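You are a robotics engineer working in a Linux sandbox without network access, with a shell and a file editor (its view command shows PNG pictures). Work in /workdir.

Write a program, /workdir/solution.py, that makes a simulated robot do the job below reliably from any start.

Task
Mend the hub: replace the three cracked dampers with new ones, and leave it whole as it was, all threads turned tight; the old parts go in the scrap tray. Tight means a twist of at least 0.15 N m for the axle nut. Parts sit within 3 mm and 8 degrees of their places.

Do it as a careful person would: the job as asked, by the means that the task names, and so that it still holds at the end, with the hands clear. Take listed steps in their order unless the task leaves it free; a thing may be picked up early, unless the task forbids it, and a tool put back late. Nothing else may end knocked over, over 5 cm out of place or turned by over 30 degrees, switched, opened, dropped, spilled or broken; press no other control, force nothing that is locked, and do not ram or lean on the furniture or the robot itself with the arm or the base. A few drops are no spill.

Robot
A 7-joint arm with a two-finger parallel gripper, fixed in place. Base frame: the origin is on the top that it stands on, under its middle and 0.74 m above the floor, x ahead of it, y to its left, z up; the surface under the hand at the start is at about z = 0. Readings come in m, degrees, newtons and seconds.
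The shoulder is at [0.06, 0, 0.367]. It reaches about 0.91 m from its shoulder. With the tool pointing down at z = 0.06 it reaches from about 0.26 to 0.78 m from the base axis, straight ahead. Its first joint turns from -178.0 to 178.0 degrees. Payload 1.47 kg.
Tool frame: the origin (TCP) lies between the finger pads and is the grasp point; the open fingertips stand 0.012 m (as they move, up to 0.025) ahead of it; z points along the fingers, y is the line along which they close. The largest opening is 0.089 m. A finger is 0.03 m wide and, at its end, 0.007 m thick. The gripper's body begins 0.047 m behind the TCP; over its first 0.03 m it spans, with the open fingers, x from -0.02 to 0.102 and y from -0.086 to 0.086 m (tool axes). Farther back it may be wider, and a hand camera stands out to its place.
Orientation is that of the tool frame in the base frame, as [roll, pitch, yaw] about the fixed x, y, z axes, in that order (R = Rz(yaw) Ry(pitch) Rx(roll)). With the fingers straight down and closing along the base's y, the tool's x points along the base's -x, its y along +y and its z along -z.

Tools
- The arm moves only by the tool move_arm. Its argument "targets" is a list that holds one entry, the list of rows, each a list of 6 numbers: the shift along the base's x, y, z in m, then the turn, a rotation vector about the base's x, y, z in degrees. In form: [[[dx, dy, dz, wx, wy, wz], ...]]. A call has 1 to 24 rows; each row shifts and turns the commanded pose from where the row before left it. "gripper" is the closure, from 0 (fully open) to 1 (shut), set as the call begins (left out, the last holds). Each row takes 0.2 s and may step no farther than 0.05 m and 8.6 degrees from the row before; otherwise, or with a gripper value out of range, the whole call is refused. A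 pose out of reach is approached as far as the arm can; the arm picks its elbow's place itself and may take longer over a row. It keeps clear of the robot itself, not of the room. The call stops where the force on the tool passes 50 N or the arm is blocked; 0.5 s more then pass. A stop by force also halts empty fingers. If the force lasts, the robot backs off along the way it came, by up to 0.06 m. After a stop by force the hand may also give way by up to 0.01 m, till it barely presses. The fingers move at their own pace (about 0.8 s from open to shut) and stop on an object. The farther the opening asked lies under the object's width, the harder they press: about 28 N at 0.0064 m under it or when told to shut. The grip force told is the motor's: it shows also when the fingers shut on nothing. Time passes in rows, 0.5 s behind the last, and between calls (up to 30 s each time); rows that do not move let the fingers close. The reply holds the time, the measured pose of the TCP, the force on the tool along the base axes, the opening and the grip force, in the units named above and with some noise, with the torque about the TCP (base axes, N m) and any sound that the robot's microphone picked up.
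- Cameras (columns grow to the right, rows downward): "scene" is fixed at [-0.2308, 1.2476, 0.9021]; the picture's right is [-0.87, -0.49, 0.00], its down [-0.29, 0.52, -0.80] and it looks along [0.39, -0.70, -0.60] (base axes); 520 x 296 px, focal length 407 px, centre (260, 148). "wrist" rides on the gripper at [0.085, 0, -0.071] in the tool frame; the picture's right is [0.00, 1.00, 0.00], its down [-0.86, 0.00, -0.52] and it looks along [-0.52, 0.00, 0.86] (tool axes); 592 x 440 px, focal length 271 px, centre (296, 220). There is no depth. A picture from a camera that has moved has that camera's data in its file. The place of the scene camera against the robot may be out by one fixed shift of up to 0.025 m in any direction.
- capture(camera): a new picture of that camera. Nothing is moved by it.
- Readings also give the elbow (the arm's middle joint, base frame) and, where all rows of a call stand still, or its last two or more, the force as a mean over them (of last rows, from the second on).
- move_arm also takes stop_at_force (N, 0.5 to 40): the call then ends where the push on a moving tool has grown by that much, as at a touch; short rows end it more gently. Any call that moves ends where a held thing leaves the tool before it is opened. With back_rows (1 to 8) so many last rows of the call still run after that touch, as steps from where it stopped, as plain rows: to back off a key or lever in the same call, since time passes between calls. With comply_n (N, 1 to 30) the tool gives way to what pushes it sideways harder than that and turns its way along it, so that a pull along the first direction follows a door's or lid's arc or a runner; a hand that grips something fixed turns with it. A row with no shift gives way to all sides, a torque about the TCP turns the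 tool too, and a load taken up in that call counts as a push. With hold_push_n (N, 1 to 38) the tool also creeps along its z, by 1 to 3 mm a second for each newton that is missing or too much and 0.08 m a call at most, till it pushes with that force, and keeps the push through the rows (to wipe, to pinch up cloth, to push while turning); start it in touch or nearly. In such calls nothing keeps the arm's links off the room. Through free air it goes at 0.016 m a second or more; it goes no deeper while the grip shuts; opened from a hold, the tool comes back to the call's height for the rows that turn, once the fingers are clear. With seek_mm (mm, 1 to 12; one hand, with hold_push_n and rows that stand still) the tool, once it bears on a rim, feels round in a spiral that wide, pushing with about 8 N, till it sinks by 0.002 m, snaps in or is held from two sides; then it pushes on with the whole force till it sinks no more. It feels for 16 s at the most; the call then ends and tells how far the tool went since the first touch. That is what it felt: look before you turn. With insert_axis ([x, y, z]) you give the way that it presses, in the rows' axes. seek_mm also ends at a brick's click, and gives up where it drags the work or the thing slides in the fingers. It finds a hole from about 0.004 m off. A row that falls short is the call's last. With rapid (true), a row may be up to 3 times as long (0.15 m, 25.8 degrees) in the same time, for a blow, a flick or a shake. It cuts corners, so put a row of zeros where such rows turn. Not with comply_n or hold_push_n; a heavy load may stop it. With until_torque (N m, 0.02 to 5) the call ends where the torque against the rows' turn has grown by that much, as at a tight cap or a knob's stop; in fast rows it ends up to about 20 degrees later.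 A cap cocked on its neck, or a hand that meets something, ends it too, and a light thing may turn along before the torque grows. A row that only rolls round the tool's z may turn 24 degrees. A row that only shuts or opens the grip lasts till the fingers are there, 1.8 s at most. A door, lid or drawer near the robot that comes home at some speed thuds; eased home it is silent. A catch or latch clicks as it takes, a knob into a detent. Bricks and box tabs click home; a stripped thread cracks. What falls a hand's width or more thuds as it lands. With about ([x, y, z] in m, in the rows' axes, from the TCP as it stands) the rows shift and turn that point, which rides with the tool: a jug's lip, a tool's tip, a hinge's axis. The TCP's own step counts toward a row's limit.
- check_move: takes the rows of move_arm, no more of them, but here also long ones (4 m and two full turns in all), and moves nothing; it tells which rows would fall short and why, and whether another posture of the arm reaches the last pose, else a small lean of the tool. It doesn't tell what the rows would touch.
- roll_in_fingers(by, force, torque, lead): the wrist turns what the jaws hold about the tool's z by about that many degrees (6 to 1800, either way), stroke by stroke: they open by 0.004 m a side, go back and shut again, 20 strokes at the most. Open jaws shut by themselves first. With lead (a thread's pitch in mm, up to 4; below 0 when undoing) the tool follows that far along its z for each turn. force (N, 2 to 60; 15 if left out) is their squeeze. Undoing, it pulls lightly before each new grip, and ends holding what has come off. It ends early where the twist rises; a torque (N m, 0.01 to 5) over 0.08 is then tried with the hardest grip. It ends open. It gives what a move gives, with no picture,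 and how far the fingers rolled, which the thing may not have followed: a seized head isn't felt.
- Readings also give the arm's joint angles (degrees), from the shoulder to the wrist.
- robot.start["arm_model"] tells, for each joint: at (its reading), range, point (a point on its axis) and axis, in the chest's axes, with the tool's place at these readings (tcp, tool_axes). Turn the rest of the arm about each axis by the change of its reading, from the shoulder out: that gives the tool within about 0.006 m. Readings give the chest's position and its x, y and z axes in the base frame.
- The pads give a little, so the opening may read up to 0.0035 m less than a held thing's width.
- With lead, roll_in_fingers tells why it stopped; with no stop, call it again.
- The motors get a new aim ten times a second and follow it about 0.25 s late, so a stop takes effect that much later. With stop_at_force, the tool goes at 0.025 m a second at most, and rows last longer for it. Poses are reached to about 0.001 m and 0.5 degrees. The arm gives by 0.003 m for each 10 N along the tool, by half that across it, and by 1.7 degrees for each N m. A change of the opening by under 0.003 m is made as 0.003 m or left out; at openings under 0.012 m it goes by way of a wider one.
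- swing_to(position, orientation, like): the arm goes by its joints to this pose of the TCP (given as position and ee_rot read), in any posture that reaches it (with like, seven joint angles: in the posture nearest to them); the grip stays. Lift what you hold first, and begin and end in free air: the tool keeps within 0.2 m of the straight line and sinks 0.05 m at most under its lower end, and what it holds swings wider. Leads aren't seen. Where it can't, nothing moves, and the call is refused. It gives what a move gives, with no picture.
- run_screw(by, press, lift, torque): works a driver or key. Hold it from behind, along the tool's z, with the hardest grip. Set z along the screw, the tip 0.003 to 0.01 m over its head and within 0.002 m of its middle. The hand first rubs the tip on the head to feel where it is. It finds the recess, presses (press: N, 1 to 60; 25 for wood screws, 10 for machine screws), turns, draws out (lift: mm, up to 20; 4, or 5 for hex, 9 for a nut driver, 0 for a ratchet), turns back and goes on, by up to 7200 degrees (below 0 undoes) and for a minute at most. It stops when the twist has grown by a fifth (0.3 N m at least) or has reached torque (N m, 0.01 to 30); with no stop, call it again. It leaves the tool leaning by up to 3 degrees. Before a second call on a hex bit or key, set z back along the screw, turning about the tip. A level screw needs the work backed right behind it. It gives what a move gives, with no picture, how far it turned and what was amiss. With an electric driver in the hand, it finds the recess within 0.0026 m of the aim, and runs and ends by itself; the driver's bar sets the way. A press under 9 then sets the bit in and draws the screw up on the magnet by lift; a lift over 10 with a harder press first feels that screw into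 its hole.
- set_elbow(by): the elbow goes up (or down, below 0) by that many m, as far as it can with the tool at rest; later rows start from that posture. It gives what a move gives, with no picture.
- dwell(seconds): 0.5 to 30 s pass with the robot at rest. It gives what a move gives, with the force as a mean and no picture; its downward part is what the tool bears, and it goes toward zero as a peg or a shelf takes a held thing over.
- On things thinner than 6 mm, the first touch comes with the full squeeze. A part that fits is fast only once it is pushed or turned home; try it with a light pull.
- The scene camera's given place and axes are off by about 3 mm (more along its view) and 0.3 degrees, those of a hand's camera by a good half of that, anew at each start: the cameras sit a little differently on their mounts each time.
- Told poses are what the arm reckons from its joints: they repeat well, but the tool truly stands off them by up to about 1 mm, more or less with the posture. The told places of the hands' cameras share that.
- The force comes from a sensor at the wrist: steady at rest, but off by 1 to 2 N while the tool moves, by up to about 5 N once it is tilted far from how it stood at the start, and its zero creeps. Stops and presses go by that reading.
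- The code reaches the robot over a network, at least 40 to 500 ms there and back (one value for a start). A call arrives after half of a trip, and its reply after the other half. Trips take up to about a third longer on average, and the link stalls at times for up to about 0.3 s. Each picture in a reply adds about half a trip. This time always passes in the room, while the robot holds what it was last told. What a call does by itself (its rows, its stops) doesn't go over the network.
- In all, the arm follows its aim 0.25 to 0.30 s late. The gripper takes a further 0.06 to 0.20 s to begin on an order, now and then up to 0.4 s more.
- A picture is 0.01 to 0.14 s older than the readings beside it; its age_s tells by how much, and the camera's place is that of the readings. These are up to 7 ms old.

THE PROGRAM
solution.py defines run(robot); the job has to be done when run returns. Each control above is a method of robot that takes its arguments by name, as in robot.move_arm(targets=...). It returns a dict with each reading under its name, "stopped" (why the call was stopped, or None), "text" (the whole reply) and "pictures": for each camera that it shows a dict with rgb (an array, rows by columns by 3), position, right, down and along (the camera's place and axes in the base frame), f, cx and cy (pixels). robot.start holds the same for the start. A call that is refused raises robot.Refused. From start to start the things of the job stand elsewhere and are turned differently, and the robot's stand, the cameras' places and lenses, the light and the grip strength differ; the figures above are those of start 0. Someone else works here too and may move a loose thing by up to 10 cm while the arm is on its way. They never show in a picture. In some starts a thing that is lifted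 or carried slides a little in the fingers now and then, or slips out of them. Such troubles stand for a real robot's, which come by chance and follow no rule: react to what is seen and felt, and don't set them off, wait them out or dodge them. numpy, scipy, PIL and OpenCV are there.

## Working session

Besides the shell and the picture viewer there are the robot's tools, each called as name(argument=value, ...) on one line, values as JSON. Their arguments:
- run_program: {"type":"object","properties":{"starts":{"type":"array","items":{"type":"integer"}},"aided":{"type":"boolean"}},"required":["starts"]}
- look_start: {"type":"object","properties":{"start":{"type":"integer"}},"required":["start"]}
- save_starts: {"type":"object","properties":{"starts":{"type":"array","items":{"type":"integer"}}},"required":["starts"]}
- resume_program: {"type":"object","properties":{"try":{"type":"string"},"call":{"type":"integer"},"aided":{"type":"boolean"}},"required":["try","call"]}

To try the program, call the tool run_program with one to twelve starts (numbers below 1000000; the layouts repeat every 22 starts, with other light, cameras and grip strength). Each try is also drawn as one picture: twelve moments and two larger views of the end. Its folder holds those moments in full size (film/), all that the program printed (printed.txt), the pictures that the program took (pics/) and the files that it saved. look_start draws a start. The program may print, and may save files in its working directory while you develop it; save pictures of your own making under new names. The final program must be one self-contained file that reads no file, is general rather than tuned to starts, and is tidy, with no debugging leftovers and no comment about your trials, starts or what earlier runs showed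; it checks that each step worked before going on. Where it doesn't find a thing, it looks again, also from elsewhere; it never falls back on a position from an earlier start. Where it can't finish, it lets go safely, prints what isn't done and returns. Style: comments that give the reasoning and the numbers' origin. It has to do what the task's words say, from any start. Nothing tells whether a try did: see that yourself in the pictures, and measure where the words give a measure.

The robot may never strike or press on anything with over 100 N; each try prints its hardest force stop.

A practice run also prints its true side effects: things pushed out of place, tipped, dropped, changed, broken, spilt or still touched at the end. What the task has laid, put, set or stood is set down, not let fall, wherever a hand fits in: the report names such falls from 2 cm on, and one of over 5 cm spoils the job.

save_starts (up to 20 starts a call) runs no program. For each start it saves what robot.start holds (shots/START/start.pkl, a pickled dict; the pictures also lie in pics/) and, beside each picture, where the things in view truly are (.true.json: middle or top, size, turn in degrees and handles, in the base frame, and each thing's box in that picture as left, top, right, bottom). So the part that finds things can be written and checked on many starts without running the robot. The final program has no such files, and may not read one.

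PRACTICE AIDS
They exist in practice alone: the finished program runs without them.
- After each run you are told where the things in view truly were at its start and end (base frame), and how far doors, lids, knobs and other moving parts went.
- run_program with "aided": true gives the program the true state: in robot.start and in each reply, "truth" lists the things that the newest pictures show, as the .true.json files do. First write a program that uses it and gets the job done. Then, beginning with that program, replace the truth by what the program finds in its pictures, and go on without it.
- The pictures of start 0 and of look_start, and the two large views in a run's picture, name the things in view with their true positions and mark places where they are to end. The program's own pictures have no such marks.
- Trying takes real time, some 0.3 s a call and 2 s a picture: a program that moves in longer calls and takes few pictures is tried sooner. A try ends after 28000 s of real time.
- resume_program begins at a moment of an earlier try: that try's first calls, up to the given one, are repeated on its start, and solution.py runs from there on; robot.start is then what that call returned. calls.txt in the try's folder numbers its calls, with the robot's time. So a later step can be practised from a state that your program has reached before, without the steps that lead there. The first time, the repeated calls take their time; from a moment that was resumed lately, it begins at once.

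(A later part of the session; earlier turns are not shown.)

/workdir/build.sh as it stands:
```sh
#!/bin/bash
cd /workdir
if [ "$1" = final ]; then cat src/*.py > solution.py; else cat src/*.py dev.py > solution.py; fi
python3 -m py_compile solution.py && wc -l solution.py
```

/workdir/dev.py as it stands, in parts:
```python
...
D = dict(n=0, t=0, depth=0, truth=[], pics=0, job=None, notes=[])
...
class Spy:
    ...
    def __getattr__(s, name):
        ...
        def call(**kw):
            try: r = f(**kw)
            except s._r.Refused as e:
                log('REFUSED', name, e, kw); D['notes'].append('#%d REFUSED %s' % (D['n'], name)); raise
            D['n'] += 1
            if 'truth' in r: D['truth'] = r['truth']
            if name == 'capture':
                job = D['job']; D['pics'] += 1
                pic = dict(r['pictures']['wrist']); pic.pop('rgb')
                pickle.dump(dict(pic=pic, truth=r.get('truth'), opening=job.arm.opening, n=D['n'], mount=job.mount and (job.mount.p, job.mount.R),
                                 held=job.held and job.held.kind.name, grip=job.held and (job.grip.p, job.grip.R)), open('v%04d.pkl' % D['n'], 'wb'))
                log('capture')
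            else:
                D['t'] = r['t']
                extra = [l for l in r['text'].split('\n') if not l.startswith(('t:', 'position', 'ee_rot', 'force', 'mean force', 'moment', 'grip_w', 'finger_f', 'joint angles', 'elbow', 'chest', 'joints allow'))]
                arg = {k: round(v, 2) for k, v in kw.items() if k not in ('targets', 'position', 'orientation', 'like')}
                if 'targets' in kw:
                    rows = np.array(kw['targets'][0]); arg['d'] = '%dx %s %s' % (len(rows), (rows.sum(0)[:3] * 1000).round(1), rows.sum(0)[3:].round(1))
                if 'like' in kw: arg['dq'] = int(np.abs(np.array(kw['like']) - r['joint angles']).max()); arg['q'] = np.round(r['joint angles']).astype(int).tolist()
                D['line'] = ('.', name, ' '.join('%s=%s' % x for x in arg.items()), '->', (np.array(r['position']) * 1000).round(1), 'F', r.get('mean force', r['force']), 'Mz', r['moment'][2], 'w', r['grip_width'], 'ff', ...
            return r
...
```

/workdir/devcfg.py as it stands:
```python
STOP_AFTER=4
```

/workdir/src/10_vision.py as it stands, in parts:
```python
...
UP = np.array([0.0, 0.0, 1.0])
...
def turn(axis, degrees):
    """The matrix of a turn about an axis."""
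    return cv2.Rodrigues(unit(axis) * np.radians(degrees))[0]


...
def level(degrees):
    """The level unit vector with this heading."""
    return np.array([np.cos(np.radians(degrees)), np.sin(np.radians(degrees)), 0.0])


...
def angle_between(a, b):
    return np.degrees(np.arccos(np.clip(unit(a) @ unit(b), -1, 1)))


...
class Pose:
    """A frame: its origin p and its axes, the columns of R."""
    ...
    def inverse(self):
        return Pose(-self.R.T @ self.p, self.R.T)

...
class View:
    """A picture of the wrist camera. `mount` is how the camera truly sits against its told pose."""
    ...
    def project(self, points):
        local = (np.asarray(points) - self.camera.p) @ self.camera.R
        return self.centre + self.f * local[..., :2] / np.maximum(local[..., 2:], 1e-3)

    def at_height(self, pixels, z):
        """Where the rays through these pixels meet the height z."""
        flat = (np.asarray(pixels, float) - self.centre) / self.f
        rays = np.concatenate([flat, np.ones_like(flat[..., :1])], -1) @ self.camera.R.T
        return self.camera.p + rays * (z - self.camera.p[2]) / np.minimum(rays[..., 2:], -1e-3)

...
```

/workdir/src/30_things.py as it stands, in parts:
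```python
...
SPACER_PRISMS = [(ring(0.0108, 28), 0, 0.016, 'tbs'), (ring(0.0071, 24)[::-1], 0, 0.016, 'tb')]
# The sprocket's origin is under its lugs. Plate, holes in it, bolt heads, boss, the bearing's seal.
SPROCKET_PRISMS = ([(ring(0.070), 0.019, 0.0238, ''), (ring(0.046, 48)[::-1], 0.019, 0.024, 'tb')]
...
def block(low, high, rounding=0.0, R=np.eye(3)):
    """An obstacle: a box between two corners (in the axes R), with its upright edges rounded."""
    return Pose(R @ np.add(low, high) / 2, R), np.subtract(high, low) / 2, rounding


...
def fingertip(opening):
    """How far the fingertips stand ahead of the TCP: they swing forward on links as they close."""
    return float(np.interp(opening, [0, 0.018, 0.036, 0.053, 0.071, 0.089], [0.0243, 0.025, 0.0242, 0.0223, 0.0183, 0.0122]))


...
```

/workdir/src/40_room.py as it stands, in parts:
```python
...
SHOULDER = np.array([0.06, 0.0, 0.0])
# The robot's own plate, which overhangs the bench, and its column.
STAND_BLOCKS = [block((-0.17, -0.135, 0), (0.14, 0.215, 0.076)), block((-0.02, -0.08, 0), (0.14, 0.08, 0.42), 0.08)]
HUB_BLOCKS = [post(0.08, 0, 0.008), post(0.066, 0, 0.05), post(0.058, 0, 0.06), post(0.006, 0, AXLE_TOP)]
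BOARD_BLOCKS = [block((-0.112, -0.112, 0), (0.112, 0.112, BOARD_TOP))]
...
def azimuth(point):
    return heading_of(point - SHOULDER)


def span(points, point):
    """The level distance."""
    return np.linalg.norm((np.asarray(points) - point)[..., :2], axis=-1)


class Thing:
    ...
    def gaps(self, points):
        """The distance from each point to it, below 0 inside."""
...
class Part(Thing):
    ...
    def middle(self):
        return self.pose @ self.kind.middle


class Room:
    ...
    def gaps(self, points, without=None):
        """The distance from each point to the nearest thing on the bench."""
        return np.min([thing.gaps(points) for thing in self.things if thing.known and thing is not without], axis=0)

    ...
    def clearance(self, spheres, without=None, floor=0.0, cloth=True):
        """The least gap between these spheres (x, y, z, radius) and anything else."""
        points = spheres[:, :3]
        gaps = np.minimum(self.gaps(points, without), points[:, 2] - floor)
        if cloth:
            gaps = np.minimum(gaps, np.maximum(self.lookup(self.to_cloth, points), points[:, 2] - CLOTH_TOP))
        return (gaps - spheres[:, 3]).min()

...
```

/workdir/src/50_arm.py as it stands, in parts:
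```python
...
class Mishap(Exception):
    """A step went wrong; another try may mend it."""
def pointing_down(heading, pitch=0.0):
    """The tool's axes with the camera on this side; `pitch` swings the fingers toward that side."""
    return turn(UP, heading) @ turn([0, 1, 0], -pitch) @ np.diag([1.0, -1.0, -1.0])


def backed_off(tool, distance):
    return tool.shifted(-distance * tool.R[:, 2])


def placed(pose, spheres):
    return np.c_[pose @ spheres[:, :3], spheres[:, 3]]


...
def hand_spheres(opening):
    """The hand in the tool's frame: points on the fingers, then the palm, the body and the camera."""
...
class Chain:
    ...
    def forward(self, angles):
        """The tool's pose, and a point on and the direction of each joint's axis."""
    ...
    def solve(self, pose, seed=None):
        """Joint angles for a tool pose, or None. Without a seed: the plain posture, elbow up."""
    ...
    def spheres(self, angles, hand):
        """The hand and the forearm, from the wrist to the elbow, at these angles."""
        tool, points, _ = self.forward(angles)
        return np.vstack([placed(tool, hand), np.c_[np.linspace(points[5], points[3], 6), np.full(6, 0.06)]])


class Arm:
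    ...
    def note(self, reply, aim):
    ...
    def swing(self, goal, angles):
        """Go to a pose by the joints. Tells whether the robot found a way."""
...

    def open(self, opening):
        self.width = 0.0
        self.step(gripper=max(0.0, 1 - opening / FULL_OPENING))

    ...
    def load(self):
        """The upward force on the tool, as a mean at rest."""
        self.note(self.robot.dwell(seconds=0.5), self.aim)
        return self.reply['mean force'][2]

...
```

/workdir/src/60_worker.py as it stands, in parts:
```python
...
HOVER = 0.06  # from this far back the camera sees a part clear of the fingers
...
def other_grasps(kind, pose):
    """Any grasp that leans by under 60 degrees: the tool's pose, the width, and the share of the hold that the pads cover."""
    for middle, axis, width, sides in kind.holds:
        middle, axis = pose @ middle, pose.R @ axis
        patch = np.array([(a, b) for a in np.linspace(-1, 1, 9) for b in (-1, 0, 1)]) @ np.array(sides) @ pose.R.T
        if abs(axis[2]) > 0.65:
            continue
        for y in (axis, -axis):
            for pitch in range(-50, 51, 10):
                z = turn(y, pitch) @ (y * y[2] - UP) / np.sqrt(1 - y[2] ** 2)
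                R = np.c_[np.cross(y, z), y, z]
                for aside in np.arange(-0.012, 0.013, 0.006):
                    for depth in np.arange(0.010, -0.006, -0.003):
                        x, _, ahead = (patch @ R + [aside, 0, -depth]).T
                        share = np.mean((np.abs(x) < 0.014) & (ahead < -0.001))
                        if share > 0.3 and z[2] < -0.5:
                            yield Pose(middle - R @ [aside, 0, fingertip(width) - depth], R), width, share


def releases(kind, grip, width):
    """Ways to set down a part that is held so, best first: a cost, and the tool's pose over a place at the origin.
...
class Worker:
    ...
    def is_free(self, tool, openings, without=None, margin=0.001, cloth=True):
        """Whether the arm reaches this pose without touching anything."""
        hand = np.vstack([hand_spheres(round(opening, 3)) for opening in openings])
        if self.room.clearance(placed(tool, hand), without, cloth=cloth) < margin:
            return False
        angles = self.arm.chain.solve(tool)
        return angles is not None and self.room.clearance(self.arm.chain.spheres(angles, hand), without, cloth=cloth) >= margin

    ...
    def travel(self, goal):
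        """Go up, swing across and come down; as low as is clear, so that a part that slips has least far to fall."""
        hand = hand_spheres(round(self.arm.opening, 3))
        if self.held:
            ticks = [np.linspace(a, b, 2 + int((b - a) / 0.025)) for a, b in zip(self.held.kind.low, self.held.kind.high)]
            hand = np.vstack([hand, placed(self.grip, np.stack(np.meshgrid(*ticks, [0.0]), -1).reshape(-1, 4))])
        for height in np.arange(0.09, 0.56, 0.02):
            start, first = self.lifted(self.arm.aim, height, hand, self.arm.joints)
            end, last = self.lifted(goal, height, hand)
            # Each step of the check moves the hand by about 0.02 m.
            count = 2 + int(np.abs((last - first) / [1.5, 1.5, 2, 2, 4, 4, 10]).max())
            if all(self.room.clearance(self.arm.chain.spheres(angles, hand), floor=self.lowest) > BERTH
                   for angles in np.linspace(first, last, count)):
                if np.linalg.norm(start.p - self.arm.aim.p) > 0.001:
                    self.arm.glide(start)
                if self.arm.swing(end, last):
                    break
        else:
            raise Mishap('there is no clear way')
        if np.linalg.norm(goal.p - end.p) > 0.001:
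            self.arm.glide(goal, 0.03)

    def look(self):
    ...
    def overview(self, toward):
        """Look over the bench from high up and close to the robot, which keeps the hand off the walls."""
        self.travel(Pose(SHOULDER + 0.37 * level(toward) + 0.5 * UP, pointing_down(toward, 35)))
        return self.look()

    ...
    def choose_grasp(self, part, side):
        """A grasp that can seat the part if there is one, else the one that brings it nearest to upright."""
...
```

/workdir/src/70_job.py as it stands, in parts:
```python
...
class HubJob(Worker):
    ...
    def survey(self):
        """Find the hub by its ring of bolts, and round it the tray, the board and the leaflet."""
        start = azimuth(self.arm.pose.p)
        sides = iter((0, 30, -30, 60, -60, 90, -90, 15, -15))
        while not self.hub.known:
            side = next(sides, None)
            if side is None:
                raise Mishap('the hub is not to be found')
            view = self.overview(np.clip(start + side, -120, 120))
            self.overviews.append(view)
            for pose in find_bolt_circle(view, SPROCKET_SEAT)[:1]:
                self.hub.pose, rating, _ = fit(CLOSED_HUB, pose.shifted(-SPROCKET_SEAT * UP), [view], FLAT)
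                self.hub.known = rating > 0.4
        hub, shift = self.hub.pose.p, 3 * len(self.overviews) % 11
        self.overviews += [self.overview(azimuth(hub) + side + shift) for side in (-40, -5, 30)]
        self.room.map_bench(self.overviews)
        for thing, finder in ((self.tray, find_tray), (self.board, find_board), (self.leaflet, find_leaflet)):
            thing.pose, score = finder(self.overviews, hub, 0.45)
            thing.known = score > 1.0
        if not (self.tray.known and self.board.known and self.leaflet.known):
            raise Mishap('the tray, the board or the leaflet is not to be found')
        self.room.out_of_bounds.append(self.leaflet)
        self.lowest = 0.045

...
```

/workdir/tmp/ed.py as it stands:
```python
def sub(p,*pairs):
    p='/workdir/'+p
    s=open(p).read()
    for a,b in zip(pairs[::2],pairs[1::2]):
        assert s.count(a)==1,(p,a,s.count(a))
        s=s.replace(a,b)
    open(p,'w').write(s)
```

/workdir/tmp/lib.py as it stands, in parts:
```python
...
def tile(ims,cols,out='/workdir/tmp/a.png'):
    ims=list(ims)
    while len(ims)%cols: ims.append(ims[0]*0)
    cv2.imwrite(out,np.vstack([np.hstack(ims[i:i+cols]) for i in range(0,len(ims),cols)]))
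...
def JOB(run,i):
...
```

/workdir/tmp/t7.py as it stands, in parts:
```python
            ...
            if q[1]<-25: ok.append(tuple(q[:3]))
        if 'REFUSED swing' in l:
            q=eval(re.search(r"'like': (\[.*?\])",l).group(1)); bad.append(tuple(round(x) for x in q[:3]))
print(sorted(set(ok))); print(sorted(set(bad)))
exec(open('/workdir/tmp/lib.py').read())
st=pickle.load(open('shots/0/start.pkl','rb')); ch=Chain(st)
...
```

```bash
cd /workdir && sed -i "s/if 'REFUSED swing' in l:/if 'REFUSED swing' in l and \"'like': [\" in l:/" tmp/t7.py && python3 tmp/t7.py
```

```text
[(-110, -48, -2), (-110, -47, -2), (-108, -48, -1), (-107, -48, -2), (-34, -48, 0), (-25, -48, -1), (-17, -48, -1), (-16, -47, 0), (-7, -38, 0), (7, -48, 0), (9, -47, 0), (15, -48, 0), (16, -48, 0), (21, -47, 0), (28, -48, 0), (31, -47, 0), (32, -33, 1), (44, -48, 0), (49, -48, 1), (50, -48, 1), (53, -47, 1), (55, -48, 1), (62, -48, 1), (74, -48, 1), (83, -48, 1), (89, -48, 1), (96, -48, 2), (104, -48, 1), (104, -48, 2), (104, -47, 1)]
[(-77, -47, 0), (-77, -46, 0), (-77, -45, 0), (-75, -47, 0), (-75, -46, 0), (-75, -45, 0), (-73, -48, 0), (-73, -47, 0), (-73, -46, 0), (-73, -45, 0), (-67, -48, 0), (-67, -47, 0), (-67, -46, 0), (-67, -45, 0), (-57, -48, 0), (-57, -47, 0), (-57, -46, 0), (-57, -45, 0), (120, -48, 0), (120, -47, 0), (120, -46, 0), (120, -45, 0)]
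[[ 0.06  -0.     0.367]
 [ 0.06  -0.     0.367]
 [-0.156 -0.     0.565]
 [-0.12  -0.     0.604]
 [ 0.226 -0.     0.66 ]
 [ 0.226 -0.     0.66 ]
 [ 0.344 -0.     0.625]] [[ 0.    0.    1.  ]
 [-0.    1.    0.  ]
 [-0.74 -0.    0.68]
 [-0.    1.    0.  ]
 [ 1.    0.   -0.06]
 [ 0.    1.    0.  ]
 [ 0.58 -0.   -0.81]]
0.37 0.5 35 [  0. -48.   0. 141.  -0.  51.   0.] [-0.121 -0.     0.603] outer 0.42269119609576694 cam [ 0.459 -0.     0.607]
0.42 0.5 35 [  0. -37.   0. 135.  -0.  46.   0.] [-0.074 -0.     0.633] outer 0.47273085454326863 cam [ 0.509 -0.     0.607]
0.45 0.5 35 [  0. -31.   0. 131.  -0.  44.   0.] [-0.045 -0.     0.646] outer 0.5026878831005508 cam [ 0.539 -0.     0.607]
0.42 0.5 25 [  0. -30.   0. 126.  -0.  60.   0.] [-0.041 -0.     0.647] outer 0.49079298783086694 cam [ 0.527 -0.     0.6  ]
0.42 0.45 25 [  0. -31.   0. 134.  -0.  52.   0.] [-0.044 -0.     0.646] outer 0.49079166811166425 cam [ 0.527 -0.     0.55 ]
0.42 0.5 20 [  0. -26.   0. 120.  -0.  66.   0.] [-0.023 -0.     0.653] outer 0.49936575955558643 cam [ 0.536 -0.     0.596]
0.45 0.5 25 [  0. -24.   0. 121.  -0.  58.   0.] [-0.013 -0.     0.656] outer 0.5207898369041728 cam [ 0.557 -0.     0.6  ]
0.4 0.45 20 [  0. -31.   0. 132.  -0.  59.   0.] [-0.047 -0.     0.645] outer 0.47936604188363935 cam [ 0.516 -0.     0.546]
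0.4 0.5 15 [  0. -26.   0. 118.   0.  73.   0.] [-0.022 -0.     0.653] outer 0.4875332477646687 cam [ 0.524 -0.     0.591]
0 [  90.  -45.  -64.  124.  -40.   82. -139.] [0.46 0.05 0.36] az 7 elbow [ 0.11 -0.19  0.59] [ 0.11 -0.19  0.59] [180.  -0. 180.]
1 [-59.  -3.   2. 121.   0.  62. 123.] [ 0.31 -0.38  0.32] az -57 elbow [ 0.08 -0.03  0.66] [ 0.08 -0.03  0.66] [-180.    0.  180.]
2 [-41. -24.  20. 123.   8.  79. 156.] [ 0.41 -0.1   0.42] az -16 elbow [0.02 0.06 0.66] [0.02 0.06 0.65] [-180.    0. -180.]
3 [-114.   -4.    1.  109.    0.   75.   68.] [-0.11 -0.42  0.4 ] az -112 elbow [ 0.05 -0.03  0.66] [ 0.05 -0.03  0.66] [-180.    0.  180.]
4 [  61.  -14.  -27.  123.   -7.   70. -143.] [0.41 0.21 0.37] az 31 elbow [ 0.07 -0.04  0.66] [ 0.07 -0.04  0.66] [-180.    0.  180.]
5 [  47.  -13.    6.  125.    2.   68. -127.] [0.3  0.33 0.36] az 54 elbow [ 0.04 -0.01  0.66] [ 0.05 -0.01  0.66] [180.   0. 180.]
6 [-69.   7.  -4. 110.   0.  63. 107.] [ 0.21 -0.48  0.32] az -73 elbow [ 0.09 -0.08  0.65] [ 0.09 -0.09  0.65] [ 180.    0. -180.]
7 [  86.   60. -113.  126.   53.   89.  134.] [ 0.46 -0.02  0.33] az -2 elbow [0.13 0.24 0.53] [0.13 0.24 0.53] [-180.    0. -180.]
8 [  68.   -3.    7.  123.    0.   60. -105.] [0.17 0.43 0.31] az 75 elbow [0.07 0.04 0.66] [0.07 0.04 0.66] [ 180.    0. -180.]
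9 [-72. -13.   5. 131.   1.  63. 112.] [ 0.22 -0.37  0.33] az -67 elbow [0.06 0.02 0.66] [0.06 0.02 0.66] [180.   0. 180.]
10 [-41. -12.   6. 127.   1.  65. 144.] [ 0.4  -0.23  0.34] az -34 elbow [0.06 0.01 0.67] [0.06 0.01 0.66] [ 180.    0. -180.]
11 [100.  -1.   6. 114.   0.  66. -74.] [-0.07  0.45  0.35] az 106 elbow [0.05 0.05 0.66] [0.05 0.05 0.66] [180.  -0. 180.]
12 [ 77.  -5.   6. 118.   1.  67. -97.] [0.11 0.44 0.36] az 84 elbow [0.06 0.02 0.66] [0.06 0.03 0.66] [-180.   -0. -180.]
13 [  34.   -3.    6.  116.    0.   67. -141.] [0.41 0.29 0.35] az 40 elbow [0.09 0.03 0.66] [0.09 0.03 0.66] [-180.    0. -180.]
14 [  58.  -21.  -22.  122.   -8.   77. -141.] [0.38 0.2  0.41] az 32 elbow [ 0.05 -0.06  0.66] [ 0.04 -0.06  0.66] [ 180.    0. -180.]
15 [  40.    2.    7.  102.   -0.   76. -132.] [0.39 0.36 0.4 ] az 48 elbow [0.11 0.05 0.66] [0.1  0.05 0.66] [180.   0. 180.]
16 [106.  -6.   6. 124.   1.  62. -68.] [-0.11  0.41  0.32] az 112 elbow [0.05 0.02 0.66] [0.05 0.02 0.66] [-180.    0.  180.]
17 [  70.  -20.    6.  124.    2.   76. -104.] [0.14 0.37 0.41] az 78 elbow [ 0.04 -0.04  0.66] [ 0.04 -0.04  0.66] [ 180.    0. -180.]
18 [  44.  -26.    8.  135.    4.   70. -130.] [0.26 0.28 0.36] az 54 elbow [-0.   -0.05  0.65] [-0.   -0.05  0.65] [-180.    0. -180.]
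19 [ 79.   8.   6. 107.  -1.  65. -95.] [0.11 0.51 0.33] az 84 elbow [0.07 0.09 0.65] [0.07 0.09 0.65] [180.   0. 180.]
20 [  72.  -53.  -51.  128.  -38.   92. -145.] [ 0.4  -0.02  0.4 ] az -3 elbow [ 0.03 -0.22  0.57] [ 0.03 -0.22  0.57] [-180.    0.  180.]
21 [  54.  -19.    6.  136.    2.   62. -121.] [0.24 0.32 0.32] az 61 elbow [ 0.03 -0.03  0.66] [ 0.03 -0.03  0.66] [-180.    0. -180.]
```

```bash
cd /workdir && cat > tmp/t8.py <<'E'
exec(open('/workdir/tmp/lib.py').read())
import json
for s in range(22):
    fs=glob.glob('shots/%d/pics/*scene.true.json'%s)+glob.glob('shots/%d/*scene.true.json'%s)
    d=json.load(open(fs[0])); th=d['things'] if isinstance(d,dict) else d
    out=[]
    for t in th:
        c=t.get('centre') or t.get('middle') or t.get('top')
        if c is None: continue
        n=t['name']
        if any(k in n for k in ('cracked','nut','spacer','sprocket')): continue
        c=np.array(c); out.append('%s %.0f/%.2f'%(n[:7],azimuth(c),span(c,SHOULDER)))
    print(s,' | '.join(out))
E
python3 tmp/t8.py
```

```text
0 rear hu 52/0.49 | new dam 72/0.75 | new dam 66/0.68 | new dam 71/0.55 | hub scr 38/0.29 | scrap t 38/0.29
1 rear hu -34/0.40 | new dam -24/0.63 | new dam -25/0.56 | new dam -31/0.74 | hub scr -67/0.32 | leaflet -55/0.65 | scrap t -67/0.32
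2 rear hu 18/0.47 | new dam 21/0.63 | new dam 16/0.67 | new dam 18/0.83 | hub scr 0/0.30 | scrap t 0/0.30 | leaflet -3/0.65
3 rear hu -73/0.51 | new dam -60/0.60 | new dam -60/0.72 | new dam -69/0.70 | hub scr -86/0.30 | leaflet -99/0.59
4 rear hu 12/0.51 | new dam 24/0.79 | new dam 24/0.64 | new dam 28/0.73 | hub scr -2/0.32 | scrap t -2/0.32
5 rear hu 58/0.57 | new dam 73/0.82 | new dam 66/0.67 | new dam 76/0.73 | hub scr 50/0.34 | scrap t 50/0.34 | leaflet 44/0.71
6 rear hu -48/0.51 | new dam -26/0.57 | new dam -24/0.64 | new dam -33/0.52 | hub scr -65/0.29 | leaflet -60/0.66 | scrap t -65/0.29
7 rear hu -46/0.48 | new dam -27/0.51 | new dam -31/0.63 | new dam -27/0.72 | hub scr -70/0.31
8 rear hu 65/0.49 | new dam 67/0.78 | new dam 78/0.74 | new dam 73/0.69 | hub scr 59/0.30 | scrap t 59/0.30 | parts b 75/0.67 | leaflet 39/0.52
9 rear hu -70/0.56 | new dam -41/0.33 | new dam -53/0.35 | new dam -70/0.40 | hub scr -73/0.76 | parts b -51/0.36
10 rear hu -75/0.50 | new dam -68/0.68 | new dam -69/0.81 | new dam -82/0.69 | hub scr -99/0.36
11 rear hu 59/0.39 | new dam 72/0.59 | new dam 75/0.65 | new dam 64/0.54 | hub scr 44/0.21
12 rear hu 57/0.42 | new dam 72/0.73 | new dam 67/0.67 | new dam 58/0.66 | hub scr 34/0.27 | parts b 69/0.66
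13 rear hu 82/0.57 | new dam 50/0.61 | new dam 57/0.60 | new dam 65/0.66 | hub scr 85/0.29 | leaflet 30/0.47
14 rear hu 70/0.51 | new dam 70/0.70 | new dam 73/0.76 | new dam 61/0.71 | hub scr 51/0.34 | scrap t 51/0.34
15 rear hu 31/0.46 | new dam 17/0.76 | new dam 23/0.72 | new dam 14/0.66 | hub scr 3/0.32
16 rear hu 89/0.53 | new dam 114/0.34 | new dam 100/0.36 | new dam 102/0.44 | hub scr 73/0.68 | parts b 108/0.36 | leaflet 101/0.71 | duster 153/0.32
17 rear hu 64/0.46 | new dam 65/0.77 | new dam 62/0.70 | new dam 72/0.67 | hub scr 45/0.27
18 rear hu 30/0.46 | new dam 26/0.79 | new dam 38/0.67 | new dam 28/0.60 | hub scr 15/0.27 | scrap t 15/0.27
19 rear hu 72/0.52 | new dam 58/0.69 | new dam 48/0.76 | new dam 53/0.68 | hub scr 81/0.31 | scrap t 81/0.31
20 rear hu 27/0.42 | new dam 32/0.60 | new dam 23/0.56 | new dam 27/0.73 | hub scr -1/0.27 | leaflet -9/0.55 | scrap t -1/0.27
21 rear hu 21/0.47 | new dam 27/0.66 | new dam 14/0.65 | new dam 27/0.77 | hub scr 0/0.30
```

```bash
cd /workdir && cat > tmp/t6.py <<'E'
exec(open('/workdir/tmp/lib.py').read())
ims=[]
for s in (0,1,6,7,9,14):
    st=pickle.load(open('shots/%d/start.pkl'%s,'rb'))
    p=st['pictures']['scene']; v=View(p); k=3
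    im=cv2.resize(v.rgb[:,:,::-1],None,fx=k,fy=k,interpolation=cv2.INTER_CUBIC)
    for z in np.arange(0.1,1.2,0.1):
        for a in range(0,360,20):
            px=(v.project(np.array([-0.125,0.172,z])+0.03*level(a))+0.5)*k
            cv2.circle(im,tuple(np.clip(px,-999,9999).astype(int).tolist()),1,(0,255,0),-1)
    c=((v.project([-0.125,0.172,0.25])+0.5)*k).astype(int)
    im=cv2.copyMakeBorder(im,250,250,250,250,0)
    ims.append(im[c[1]:c[1]+500,c[0]+100:c[0]+400])
tile(ims,6)
E
python3 tmp/t6.py
```

```text
(no output)
```

View /workdir/tmp/a.png

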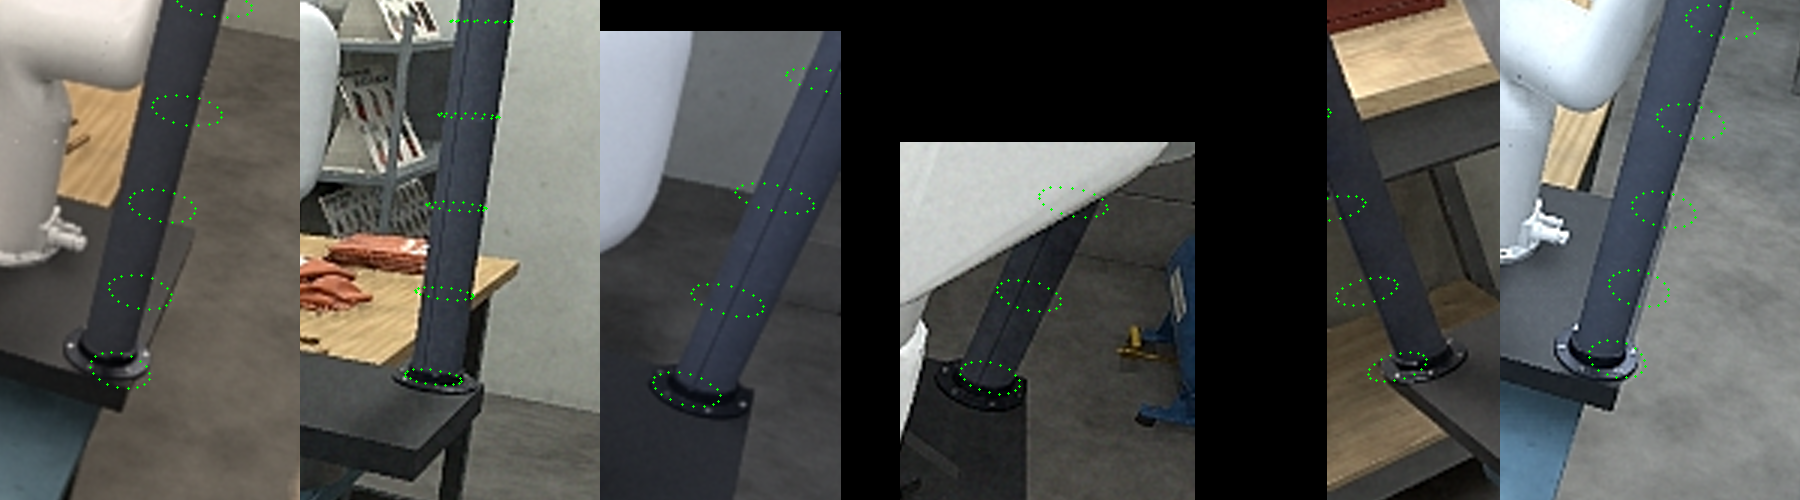

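```bash
cd /workdir && cat > tmp/t6.py <<'E'
exec(open('/workdir/tmp/lib.py').read())
ims=[]
for s in (0,1,3,6,9,14,10,11):
    st=pickle.load(open('shots/%d/start.pkl'%s,'rb'))
    p=st['pictures']['scene']; v=View(p); k=2.5
    im=cv2.resize(v.rgb[:,:,::-1],None,fx=k,fy=k,interpolation=cv2.INTER_CUBIC)
    im=(255*(im/255.)**0.6).astype(np.uint8)
    for z,col in ((0.076,(0,255,0)),(0.1,(0,0,255))):
        P=(v.project(np.array([(-0.17,-0.135,z),(0.14,-0.135,z),(0.14,0.215,z),(-0.17,0.215,z)]))+0.5)*k
        cv2.polylines(im,[P.astype(np.int32)],True,col,1)
    c=((v.project([0,0.04,0.1])+0.5)*k).astype(int)
    im=cv2.copyMakeBorder(im,250,250,250,250,0)
    ims.append(im[c[1]+75:c[1]+425,c[0]:c[0]+500])
tile(ims,4)
E
python3 tmp/t6.py
```

```text
(no output)
```

View /workdir/tmp/a.png

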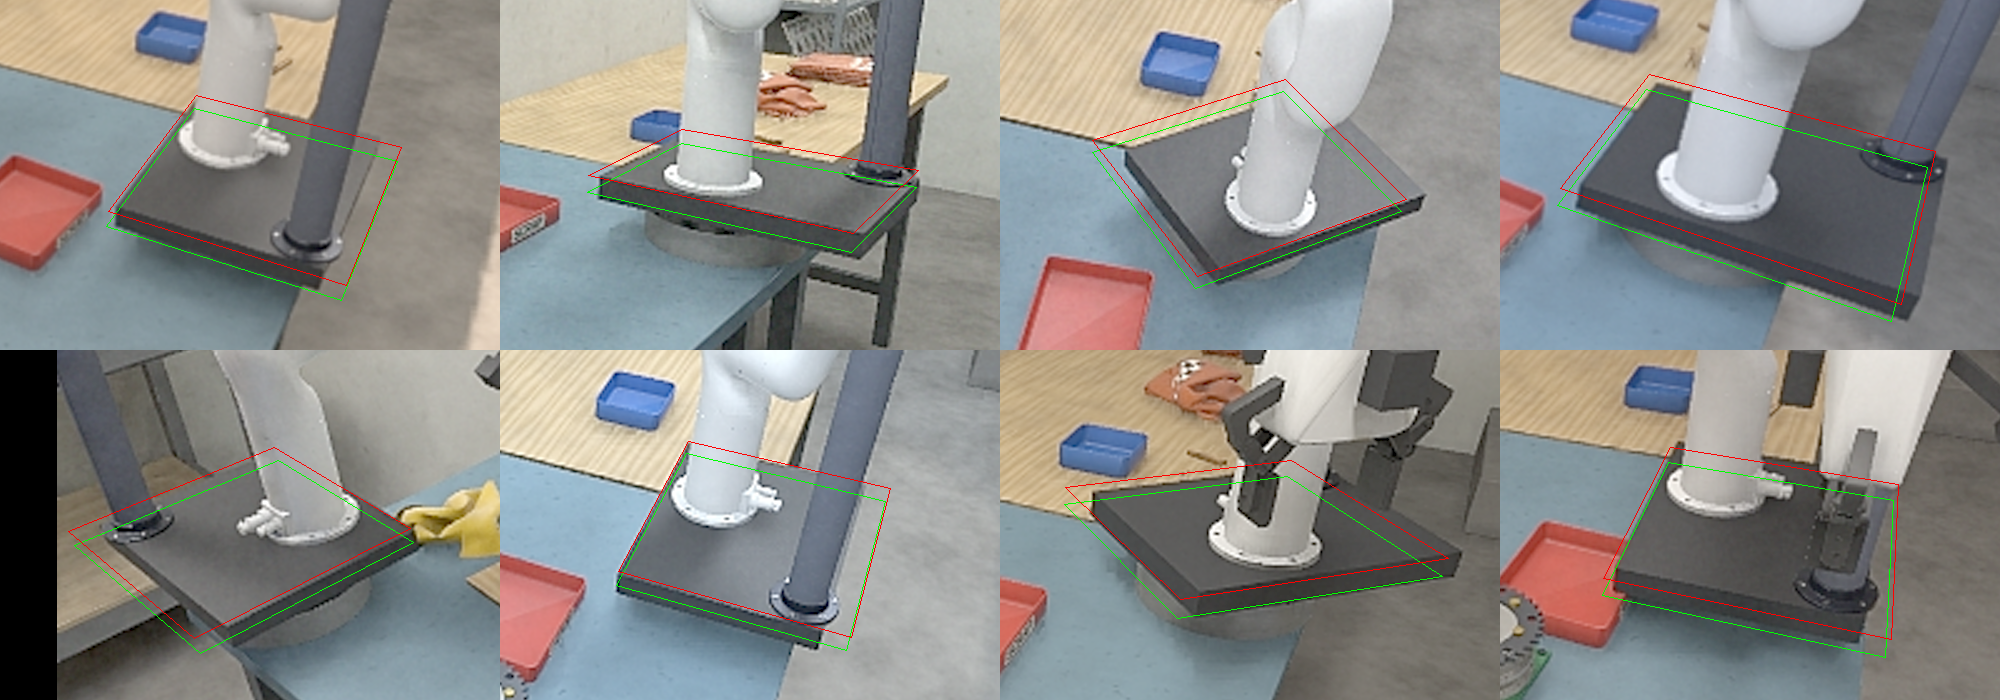

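```bash
cd /workdir && cat > tmp/t6.py <<'E'
exec(open('/workdir/tmp/lib.py').read())
picks={0:dict(FR=(193,101),FL=(117,212),RL=(322,272),M=(308,240)),1:dict(FR=(100,178),FL=(356,236),RL=(418,183),M=(381,175)),3:dict(FR=(125,151),FL=(205,272),RL=(425,195)),
6:dict(FR=(83,182),FL=(419,295),RL=(447,160),RR=(160,85),M=(401,160)),9:dict(RL=(110,182),RR=(240,285),FR=(417,175),M=(140,175)),14:dict(FL=(117,225),RL=(320,281),M=(304,257)),10:dict(FR=(93,143),FL=(197,248),RL=(461,198))}
out={}
for s,d in picks.items():
    st=pickle.load(open('shots/%d/start.pkl'%s,'rb')); v=View(st['pictures']['scene']); k=2.5
    c=((v.project([0,0.04,0.1])+0.5)*k).astype(int)
    for n,p in d.items():
        px=(np.array(p)+c+[-250,-175]+0.5)/k-0.5
        out.setdefault(n,[]).append(v.at_height(px,0.1)[:2])
for n,l in out.items(): print(n,np.round(l,3).tolist(),np.median(l,0).round(3))
E
python3 tmp/t6.py
```

```text
FR [[0.137, -0.115], [0.14, -0.116], [-0.127, -0.102], [0.116, -0.118], [0.15, -0.137], [-0.143, -0.107]] [ 0.126 -0.116]
FL [[0.129, 0.211], [0.148, 0.22], [0.138, -0.121], [0.117, 0.229], [0.139, 0.223], [0.143, -0.116]] [0.138 0.216]
RL [[-0.139, 0.203], [-0.109, 0.229], [0.145, 0.245], [-0.156, 0.229], [-0.134, 0.169], [-0.133, 0.22], [0.123, 0.248]] [-0.133  0.229]
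M [[-0.108, 0.148], [-0.115, 0.18], [-0.127, 0.183], [-0.099, 0.155], [-0.105, 0.183]] [-0.108  0.18 ]
RR [[-0.148, -0.113], [-0.132, -0.172]] [-0.14  -0.142]
```

```bash
cd /workdir && grep -l REFUSED runs/0*/log.txt; for f in $(grep -l REFUSED runs/01*/log.txt); do echo $f; grep -B3 -m1 REFUSED $f | cut -c1-420; done; cat tmp/t5.py; cat tmp/ed.py
```

```text
runs/016_start2/log.txt
runs/020_start1/log.txt
runs/020_start10/log.txt
runs/020_start11/log.txt
runs/020_start3/log.txt
runs/020_start6/log.txt
runs/020_start9/log.txt
runs/016_start2/log.txt
 263.8  153        = (7.5 -0.0 38.0 | y-0.0 t180.0) w 0.053
 263.8  153      travel
 266.1  154        . move_arm d=4x [  0.    0.  126.9] [-0. -0.  0.] -> [323.5 -34.7 230.7] e [-0.5  0.3  0.7] F [-0.3, 0.1, -0.1] Mz -0.01 w 0.0676 ff 0.0 
 266.1  155        REFUSED swing_to it found no way there; nothing moved
exec(open('/workdir/tmp/lib.py').read())
job=JOB('017',14); part=job.spares[2]; kind=part.kind
print(part.middle,part.pose.R.round(2),job.board.pose.inverse()@part.middle, job.board.pose.yaw)
import collections; C=collections.Counter(); t=time.time()
for tool,width,share in other_grasps(kind,part.pose):
    hand=placed(tool,hand_spheres(width)); key=(width,round(angle_between(tool.R[:,2],-UP)/10)*10,'out' if tool.R[:2,2]@part.middle[:2]>0 else 'in','cam up' if tool.R[2,0]>0 else 'cam dn')
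    if (hand[:,2]-hand[:,3]).min()<=0.001: C[key+('floor',)]+=1; continue
    if job.arm.chain.solve(tool) is None: C[key+('reach',)]+=1; continue
    h=np.vstack([hand_spheres(width),hand_spheres(round(width+PLAY,3))])
    if job.room.clearance(placed(tool,h),part,cloth=False)<0.001: C[key+('hit',)]+=1; continue
    r=releases(kind,tool.inverse()@part.pose,width)
    ok=[job.is_free(backed_off(tool,b),(width,width+PLAY),part,cloth=False) for b in (0,HOVER,HOVER/3)]
    C[key+(str(ok),r and round(r[0][0]))]+=1
for k in sorted(C,key=str): print(k,C[k])
def sub(p,*pairs):
    p='/workdir/'+p
    s=open(p).read()
    for a,b in zip(pairs[::2],pairs[1::2]):
        assert s.count(a)==1,(p,a,s.count(a))
        s=s.replace(a,b)
    open(p,'w').write(s)
```

```bash
cd /workdir && grep -B22 -A14 -m1 REFUSED runs/016_start2/log.txt | cut -c1-260; sed -n 153,160p runs/016_start2/calls.txt | cut -c1-400
```

```text
 254.4  148      measure_grip
 254.4  148          best_fit (322.2 -35.0 63.8 | y-7.3 t0.4) rating 0.53
 254.4  148        = (-10.97 -0.49 40.76 | [ 0.2 -5.3 -0.1]) rate 0.53 TRUTH d=[-1.4  0.9 -3. ] yaw -8.0 tilt 5
 254.4  148      find_tray (361.9 -0.9 0.0 | y41.4 t0.0) score 1.34
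 258.1  149      . move_arm stop_at_force=4.0 d=10x [  0.   0. -48.] [-0. -0.  0.] -> [329.  -35.8  57.6] e [-0.2  0.1  0.1] F [-0.4, -0.2, -0.5] Mz 0.0 w 0.0521 ff 28.6 
 260.6  150      . move_arm stop_at_force=4.0 d=12x [  0.   0. -24.] [-0. -0.  0.] -> [329.4 -35.8  43.3] e [0.2 0.1 0. ] F [-0.1, 0.0, -0.3] Mz -0.01 w 0.0521 ff 27.2 stopped in row 9: TOUCH as was asked; the commanded pose now lies on the row's line, as far 
 260.6  150      held_bottom
 260.6  150        = 1.7
 260.6  150      let_go
 261.9  151        . move_arm gripper=0.23 d=1x [0. 0. 0.] [0. 0. 0.] -> [329.4 -35.8  43.3] e [0.2 0.1 0. ] F [-0.13, 0.02, -0.19] Mz -0.01 w 0.0676 ff 0.1 
 263.8  152        . move_arm d=5x [-5.2  0.9 59.8] [-0. -0.  0.] -> [324.1 -34.9 103.8] e [0.1 0.1 0.7] F [-0.2, 0.0, 0.0] Mz 0.0 w 0.0676 ff 0.1 
 263.8  152      confirm cracked damper
 263.8  153        capture
 263.8  153          best_fit (325.6 -34.9 4.0 | y-6.7 t0.0) rating 0.48
 263.8  153        =  (325.6 -34.9 4.0 | y-6.7 t0.0) TRUTH d=[0.6 1.1 0. ] yaw -7.0 tilt 0
 263.8  153  #### STEP 10 put a cracked damper in the tray
 263.8  153  scrap cracked damper
 263.8  153    pinch cracked damper
 263.8  153      choose_grasp cracked damper 0
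 263.8  153        = (7.5 -0.0 38.0 | y-0.0 t180.0) w 0.053
 263.8  153      travel
 266.1  154        . move_arm d=4x [  0.    0.  126.9] [-0. -0.  0.] -> [323.5 -34.7 230.7] e [-0.5  0.3  0.7] F [-0.3, 0.1, -0.1] Mz -0.01 w 0.0676 ff 0.0 
 266.1  155        REFUSED swing_to it found no way there; nothing moved
 266.1  155  recover
 267.6  156    . move_arm gripper=0.06 d=1x [0. 0. 0.] [0. 0. 0.] -> [323.7 -34.8 230.5] e [-0.3  0.2  0.5] F [-0.28, -0.01, -0.1] Mz -0.01 w 0.0836 ff 0.0 
 267.6  156  scrap cracked damper
 267.6  156    pinch cracked damper
 267.6  156      choose_grasp cracked damper 0
 267.6  156        = (7.5 -0.0 38.0 | y-0.0 t180.0) w 0.053
 267.6  156      travel
 271.7  157        . swing_to dq=0 q=[-27, 16, 44, 137, -20, 33, -164] -> [466.5 136.3 144.1] e [ 0.5 -0.2  0.1] F [-0.2, -0.1, 0.0] Mz -0.01 w 0.0836 ff 0.1 
 272.8  158      . move_arm gripper=0.22 d=1x [0. 0. 0.] [0. 0. 0.] -> [466.3 136.4 144. ] e [ 0.3 -0.1  0. ] F [-0.23, -0.01, 0.04] Mz -0.01 w 0.0688 ff 0.0 
 274.5  159      . move_arm stop_at_force=4.0 d=5x [  0.   0. -25.] [0. 0. 0.] -> [466.3 136.  119.1] e [ 0.3 -0.5  0.1] F [-0.1, -0.1, 0.0] Mz -0.01 w 0.0688 ff 0.1 
 276.9  160      . move_arm stop_at_force=4.0 d=9x [  0.   0. -35.] [0. 0. 0.] -> [466.3 136.1  83.7] e [ 0.3 -0.4 -0.3] F [-0.3, -0.1, 0.1] Mz -0.01 w 0.0688 ff 0.0 
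 278.7  161      . move_arm gripper=1.0 d=1x [0. 0. 0.] [0. 0. 0.] -> [466.2 136.4  84.2] e [ 0.2 -0.1  0.2] F [-0.29, -0.03, 0.36] Mz 0.0 w 0.0521 ff 27.2 
 278.7  161    lift cracked damper 0.081
 280.0  162      . move_arm d=3x [ 0.  0. 35.] [0. 0. 0.] -> [465.9 135.9 119.2] e [-0.1 -0.6  0.2] F [-0.2, 0.1, -0.5] Mz 0.01 w 0.0521 ff 27.0 
153 264.2 s capture
154 266.1 s move_arm
155 267.6 s move_arm
156 271.7 s swing_to
157 272.8 s move_arm
158 274.5 s move_arm
159 276.9 s move_arm
160 278.7 s move_arm
```

```bash
cd /workdir && cat > tmp/e1.py <<'E'
exec(open('/workdir/tmp/ed.py').read())
sub('src/40_room.py','''# The robot's own plate, which overhangs the bench, and its column.
STAND_BLOCKS = [block((-0.17, -0.135, 0), (0.14, 0.215, 0.076)), block((-0.02, -0.08, 0), (0.14, 0.08, 0.42), 0.08)]
''','''# The robot's own plate, which overhangs the bench, its column, and the mast behind it.
STAND_BLOCKS = [block((-0.145, -0.125, 0), (0.145, 0.23, 0.102)), block((-0.02, -0.08, 0), (0.14, 0.08, 0.42), 0.08),
                block((-0.14, 0.15, 0), (-0.08, 0.21, 1.2), 0.03)]
''')
sub('src/50_arm.py','''        """The hand and the forearm, from the wrist to the elbow, at these angles."""
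        tool, points, _ = self.forward(angles)
        return np.vstack([placed(tool, hand), np.c_[np.linspace(points[5], points[3], 6), np.full(6, 0.06)]])
''','''        """The hand, the forearm, and the elbow's motor, which stands out to the right, at these angles."""
        tool, points, axes = self.forward(angles)
        arm = np.vstack([np.linspace(points[5], points[3], 6), points[3] - 0.06 * axes[3]])
        return np.vstack([placed(tool, hand), np.c_[arm, np.full(7, 0.06)]])
''')
sub('src/60_worker.py','''        """Look over the bench from high up and close to the robot, which keeps the hand off the walls."""
        self.travel(Pose(SHOULDER + 0.37 * level(toward) + 0.5 * UP, pointing_down(toward, 35)))
''','''        """Look over the bench from high up, as close to the robot (so off the walls) as the mast lets the arm come."""
        toward = np.clip(toward, -150, 105)
        self.travel(Pose(SHOULDER + 0.43 * level(toward) + 0.5 * UP, pointing_down(toward, 35)))
''')
sub('src/70_job.py','''        start = azimuth(self.arm.pose.p)
''','''        self.arm.raise_elbow()
        start = azimuth(self.arm.pose.p)
''','view = self.overview(np.clip(start + side, -120, 120))','view = self.overview(start + side)')
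sub('src/50_arm.py','''    def open(self, opening):
''','''    def raise_elbow(self):
        """The arm may begin with its elbow out to one side; swings are planned with it up."""
        self.note(self.robot.set_elbow(by=0.3), self.aim)

    def open(self, opening):
''')
E
python3 tmp/e1.py; cat > tmp/t5.py <<'E'
exec(open('/workdir/tmp/lib.py').read())
job=JOB('017',14); job.lowest=0.36
for az in range(-150,111,10):
    tool=Pose(SHOULDER + 0.43 * level(az) + 0.5 * UP, pointing_down(az, 35)); q=job.arm.chain.solve(tool)
    s=job.arm.chain.spheres(q,hand_spheres(0.089)); print(az,((job.room.stand.gaps(s[:,:3])-s[:,3]).min()).round(3),end='; ')
print()
for run,i in (('017',14),('020_start8',99)):
  job=JOB(run,i)
  for part in job.spares:
    if part.pose.tilt>30: print(run,part.middle.round(4),part.pose.R.round(2).tolist(),(job.board.pose.inverse()@part.middle).round(4), (job.board.pose.inverse()@part.pose).R[:,2].round(2), 'face normal vs radial',angle_between(part.pose.R[:,2],level(azimuth(part.middle))))
E
python3 tmp/t5.py
```

```text
-150 0.153; -140 0.143; -130 0.119; -120 0.095; -110 0.072; -100 0.051; -90 0.033; -80 0.022; -70 0.02; -60 0.027; -50 0.034; -40 0.035; -30 0.043; -20 0.057; -10 0.075; 0 0.096; 10 0.117; 20 0.139; 30 0.151; 40 0.159; 50 0.156; 60 0.148; 70 0.133; 80 0.109; 90 0.082; 100 0.048; 110 0.008; 
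017 [0.8437 0.263  0.0138] [[0.0, 0.71, 0.71], [0.0, 0.71, -0.71], [-1.0, 0.0, -0.0]] [ 0.0778 -0.1392  0.0138] [-0.09 -1.   -0.  ] face normal vs radial 63.45531138386408
020_start8 [0.3676 0.719  0.0129] [[-0.0, -0.24, -0.97], [-0.0, -0.97, 0.24], [-1.0, 0.0, 0.0]] [0.1358 0.0679 0.0129] [-0.96  0.28  0.  ] face normal vs radial 99.0893995680431
```

```bash
cd /workdir && sed -i 's/SHOULDER + 0.43 \* level(toward)/SHOULDER + 0.44 * level(toward)/' src/60_worker.py && cat > tmp/t5.py <<'E'
exec(open('/workdir/tmp/lib.py').read())
def og(kind, pose):
    for middle, axis, width, sides in kind.holds:
        middle, axis = pose @ middle, pose.R @ axis
        patch = np.array([(a, b) for a in np.linspace(-1, 1, 9) for b in np.linspace(-1,1,7)]) @ np.array(sides) @ pose.R.T
        if abs(axis[2]) > 0.65: continue
        for y in (axis, -axis):
            for pitch in range(-50, 51, 10):
                z = turn(y, pitch) @ (y * y[2] - UP) / np.sqrt(1 - y[2] ** 2)
                R = np.c_[np.cross(y, z), y, z]
                for aside in np.arange(-0.012, 0.013, 0.004):
                    for depth in np.arange(0.010, -0.009, -0.002):
                        x, _, ahead = (patch @ R + [aside, 0, -depth]).T
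                        share = np.mean((np.abs(x) < 0.014) & (ahead < -0.001))
                        if share > 0.15 and z[2] < -0.5:
                            yield Pose(middle - R @ [aside, 0, fingertip(width) - depth], R), width, share,(pitch,round(aside,3),round(depth,3))
for run,i in (('017',14),('020_start8',99)):
  job=JOB(run,i)
  for part in job.spares:
    if part.pose.tilt<30: continue
    kind=part.kind
    for play in (0.016,0.008):
      res=[]
      for tool,width,share,k in og(kind,part.pose):
        h=np.vstack([hand_spheres(width),hand_spheres(round(width+play,3))])
        if job.room.clearance(placed(tool,h),part,cloth=False)<0.001: continue
        if all(job.is_free(backed_off(tool,b),(width,width+play),part,cloth=False) for b in (0,HOVER,HOVER/3)):
            r=releases(kind,tool.inverse()@part.pose,width)
            res.append((round(share,2),k,'camup' if tool.R[2,0]>0 else 'camdn',r and round(r[0][0])))
      print(run,play,len(res),sorted(res,reverse=True)[:5])
E
python3 tmp/t5.py
```

```text
017 0.016 9 [(np.float64(0.29), (40, np.float64(-0.008), np.float64(0.0)), 'camup', 11), (np.float64(0.25), (40, np.float64(-0.004), np.float64(-0.004)), 'camup', 11), (np.float64(0.24), (40, np.float64(-0.008), np.float64(-0.002)), 'camup', 11), (np.float64(0.21), (50, np.float64(-0.012), np.float64(0.0)), 'camup', 12), (np.float64(0.19), (40, np.float64(-0.004), np.float64(-0.006)), 'camup', 11)]
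017 0.008 16 [(np.float64(0.43), (50, np.float64(-0.012), np.float64(0.01)), 'camup', 12), (np.float64(0.38), (50, np.float64(-0.012), np.float64(0.008)), 'camup', 12), (np.float64(0.33), (50, np.float64(-0.012), np.float64(0.006)), 'camup', 12), (np.float64(0.29), (50, np.float64(-0.012), np.float64(0.004)), 'camup', 12), (np.float64(0.29), (40, np.float64(-0.008), np.float64(0.0)), 'camup', 11)]
020_start8 0.016 50 [(np.float64(0.29), (20, np.float64(-0.004), np.float64(-0.002)), 'camup', 11), (np.float64(0.29), (20, np.float64(-0.008), np.float64(0.0)), 'camup', 11), (np.float64(0.29), (-20, np.float64(0.008), np.float64(0.0)), 'camdn', 11), (np.float64(0.29), (-20, np.float64(0.004), np.float64(-0.002)), 'camdn', 11), (np.float64(0.27), (30, np.float64(-0.012), np.float64(0.002)), 'camup', 11)]
020_start8 0.008 48 [(np.float64(0.29), (20, np.float64(-0.004), np.float64(-0.002)), 'camup', 11), (np.float64(0.29), (20, np.float64(-0.008), np.float64(0.0)), 'camup', 11), (np.float64(0.29), (-20, np.float64(0.008), np.float64(0.0)), 'camdn', 11), (np.float64(0.29), (-20, np.float64(0.004), np.float64(-0.002)), 'camdn', 11), (np.float64(0.27), (30, np.float64(-0.012), np.float64(0.002)), 'camup', 11)]
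```

```bash
cd /workdir && cat > tmp/e1.py <<'E'
exec(open('/workdir/tmp/ed.py').read())
sub('src/60_worker.py','''for b in (-1, 0, 1)]) @ np.array(sides)''','''for b in np.linspace(-1, 1, 7)]) @ np.array(sides)''',
'''np.arange(-0.012, 0.013, 0.006):
                    for depth in np.arange(0.010, -0.006, -0.003):''','''np.arange(-0.012, 0.013, 0.004):
                    for depth in np.arange(0.010, -0.006, -0.002):''','if share > 0.3 and','if share > 0.2 and',
'''        for height in np.arange(0.09, 0.56, 0.02):
''','''        refusals = 0
        for height in np.arange(0.09, 0.56, 0.02):
''','''                if self.arm.swing(end, last):
                    break
        else:
''','''                if self.arm.swing(end, last):
                    break
                refusals += 1
                if refusals == 4:
                    raise Mishap('the arm finds no way')
        else:
''')
sub('dev.py',"D['notes'].append('#%d REFUSED %s' % (D['n'], name)); raise","D['notes'].append('#%d REF' % D['n']); raise")
E
python3 tmp/e1.py; cat > tmp/t5.py <<'E'
exec(open('/workdir/tmp/lib.py').read())
for run,i in (('017',14),('020_start8',99),('020_start4',99),('020_start5',99)):
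  job=JOB(run,i)
  for part in job.spares:
    if not part.known or part.fitted: continue
    t=time.time()
    try: g,w=job.choose_grasp(part,0); tool=part.pose@g; print(run,'r %.2f'%span(part.middle,SHOULDER),'tilt %.0f'%part.pose.tilt,'lean %.0f'%angle_between(tool.R[:,2],-UP),w,'%.1fs'%(time.time()-t))
    except Mishap as e: print(run,e)
E
python3 tmp/t5.py; ./build.sh
```

```text
017 r 0.83 tilt 90 lean 40 0.024 3.6s
020_start8 r 0.69 tilt 0 lean 0 0.053 0.0s
020_start8 r 0.74 tilt 0 lean 10 0.053 3.0s
020_start8 r 0.78 tilt 90 lean 20 0.024 2.0s
020_start4 r 0.73 tilt 0 lean 10 0.053 3.0s
020_start4 r 0.79 tilt 0 lean 20 0.0275 4.9s
020_start4 r 0.64 tilt 0 lean 0 0.053 0.0s
020_start5 r 0.73 tilt 0 lean 10 0.0275 3.2s
020_start5 r 0.82 tilt 0 lean 30 0.053 5.7s
020_start5 r 0.67 tilt 0 lean 0 0.053 0.0s
1747 solution.py
```

```bash
cd /workdir && echo "" > devcfg.py && ./build.sh
```

```text
1747 solution.py
```

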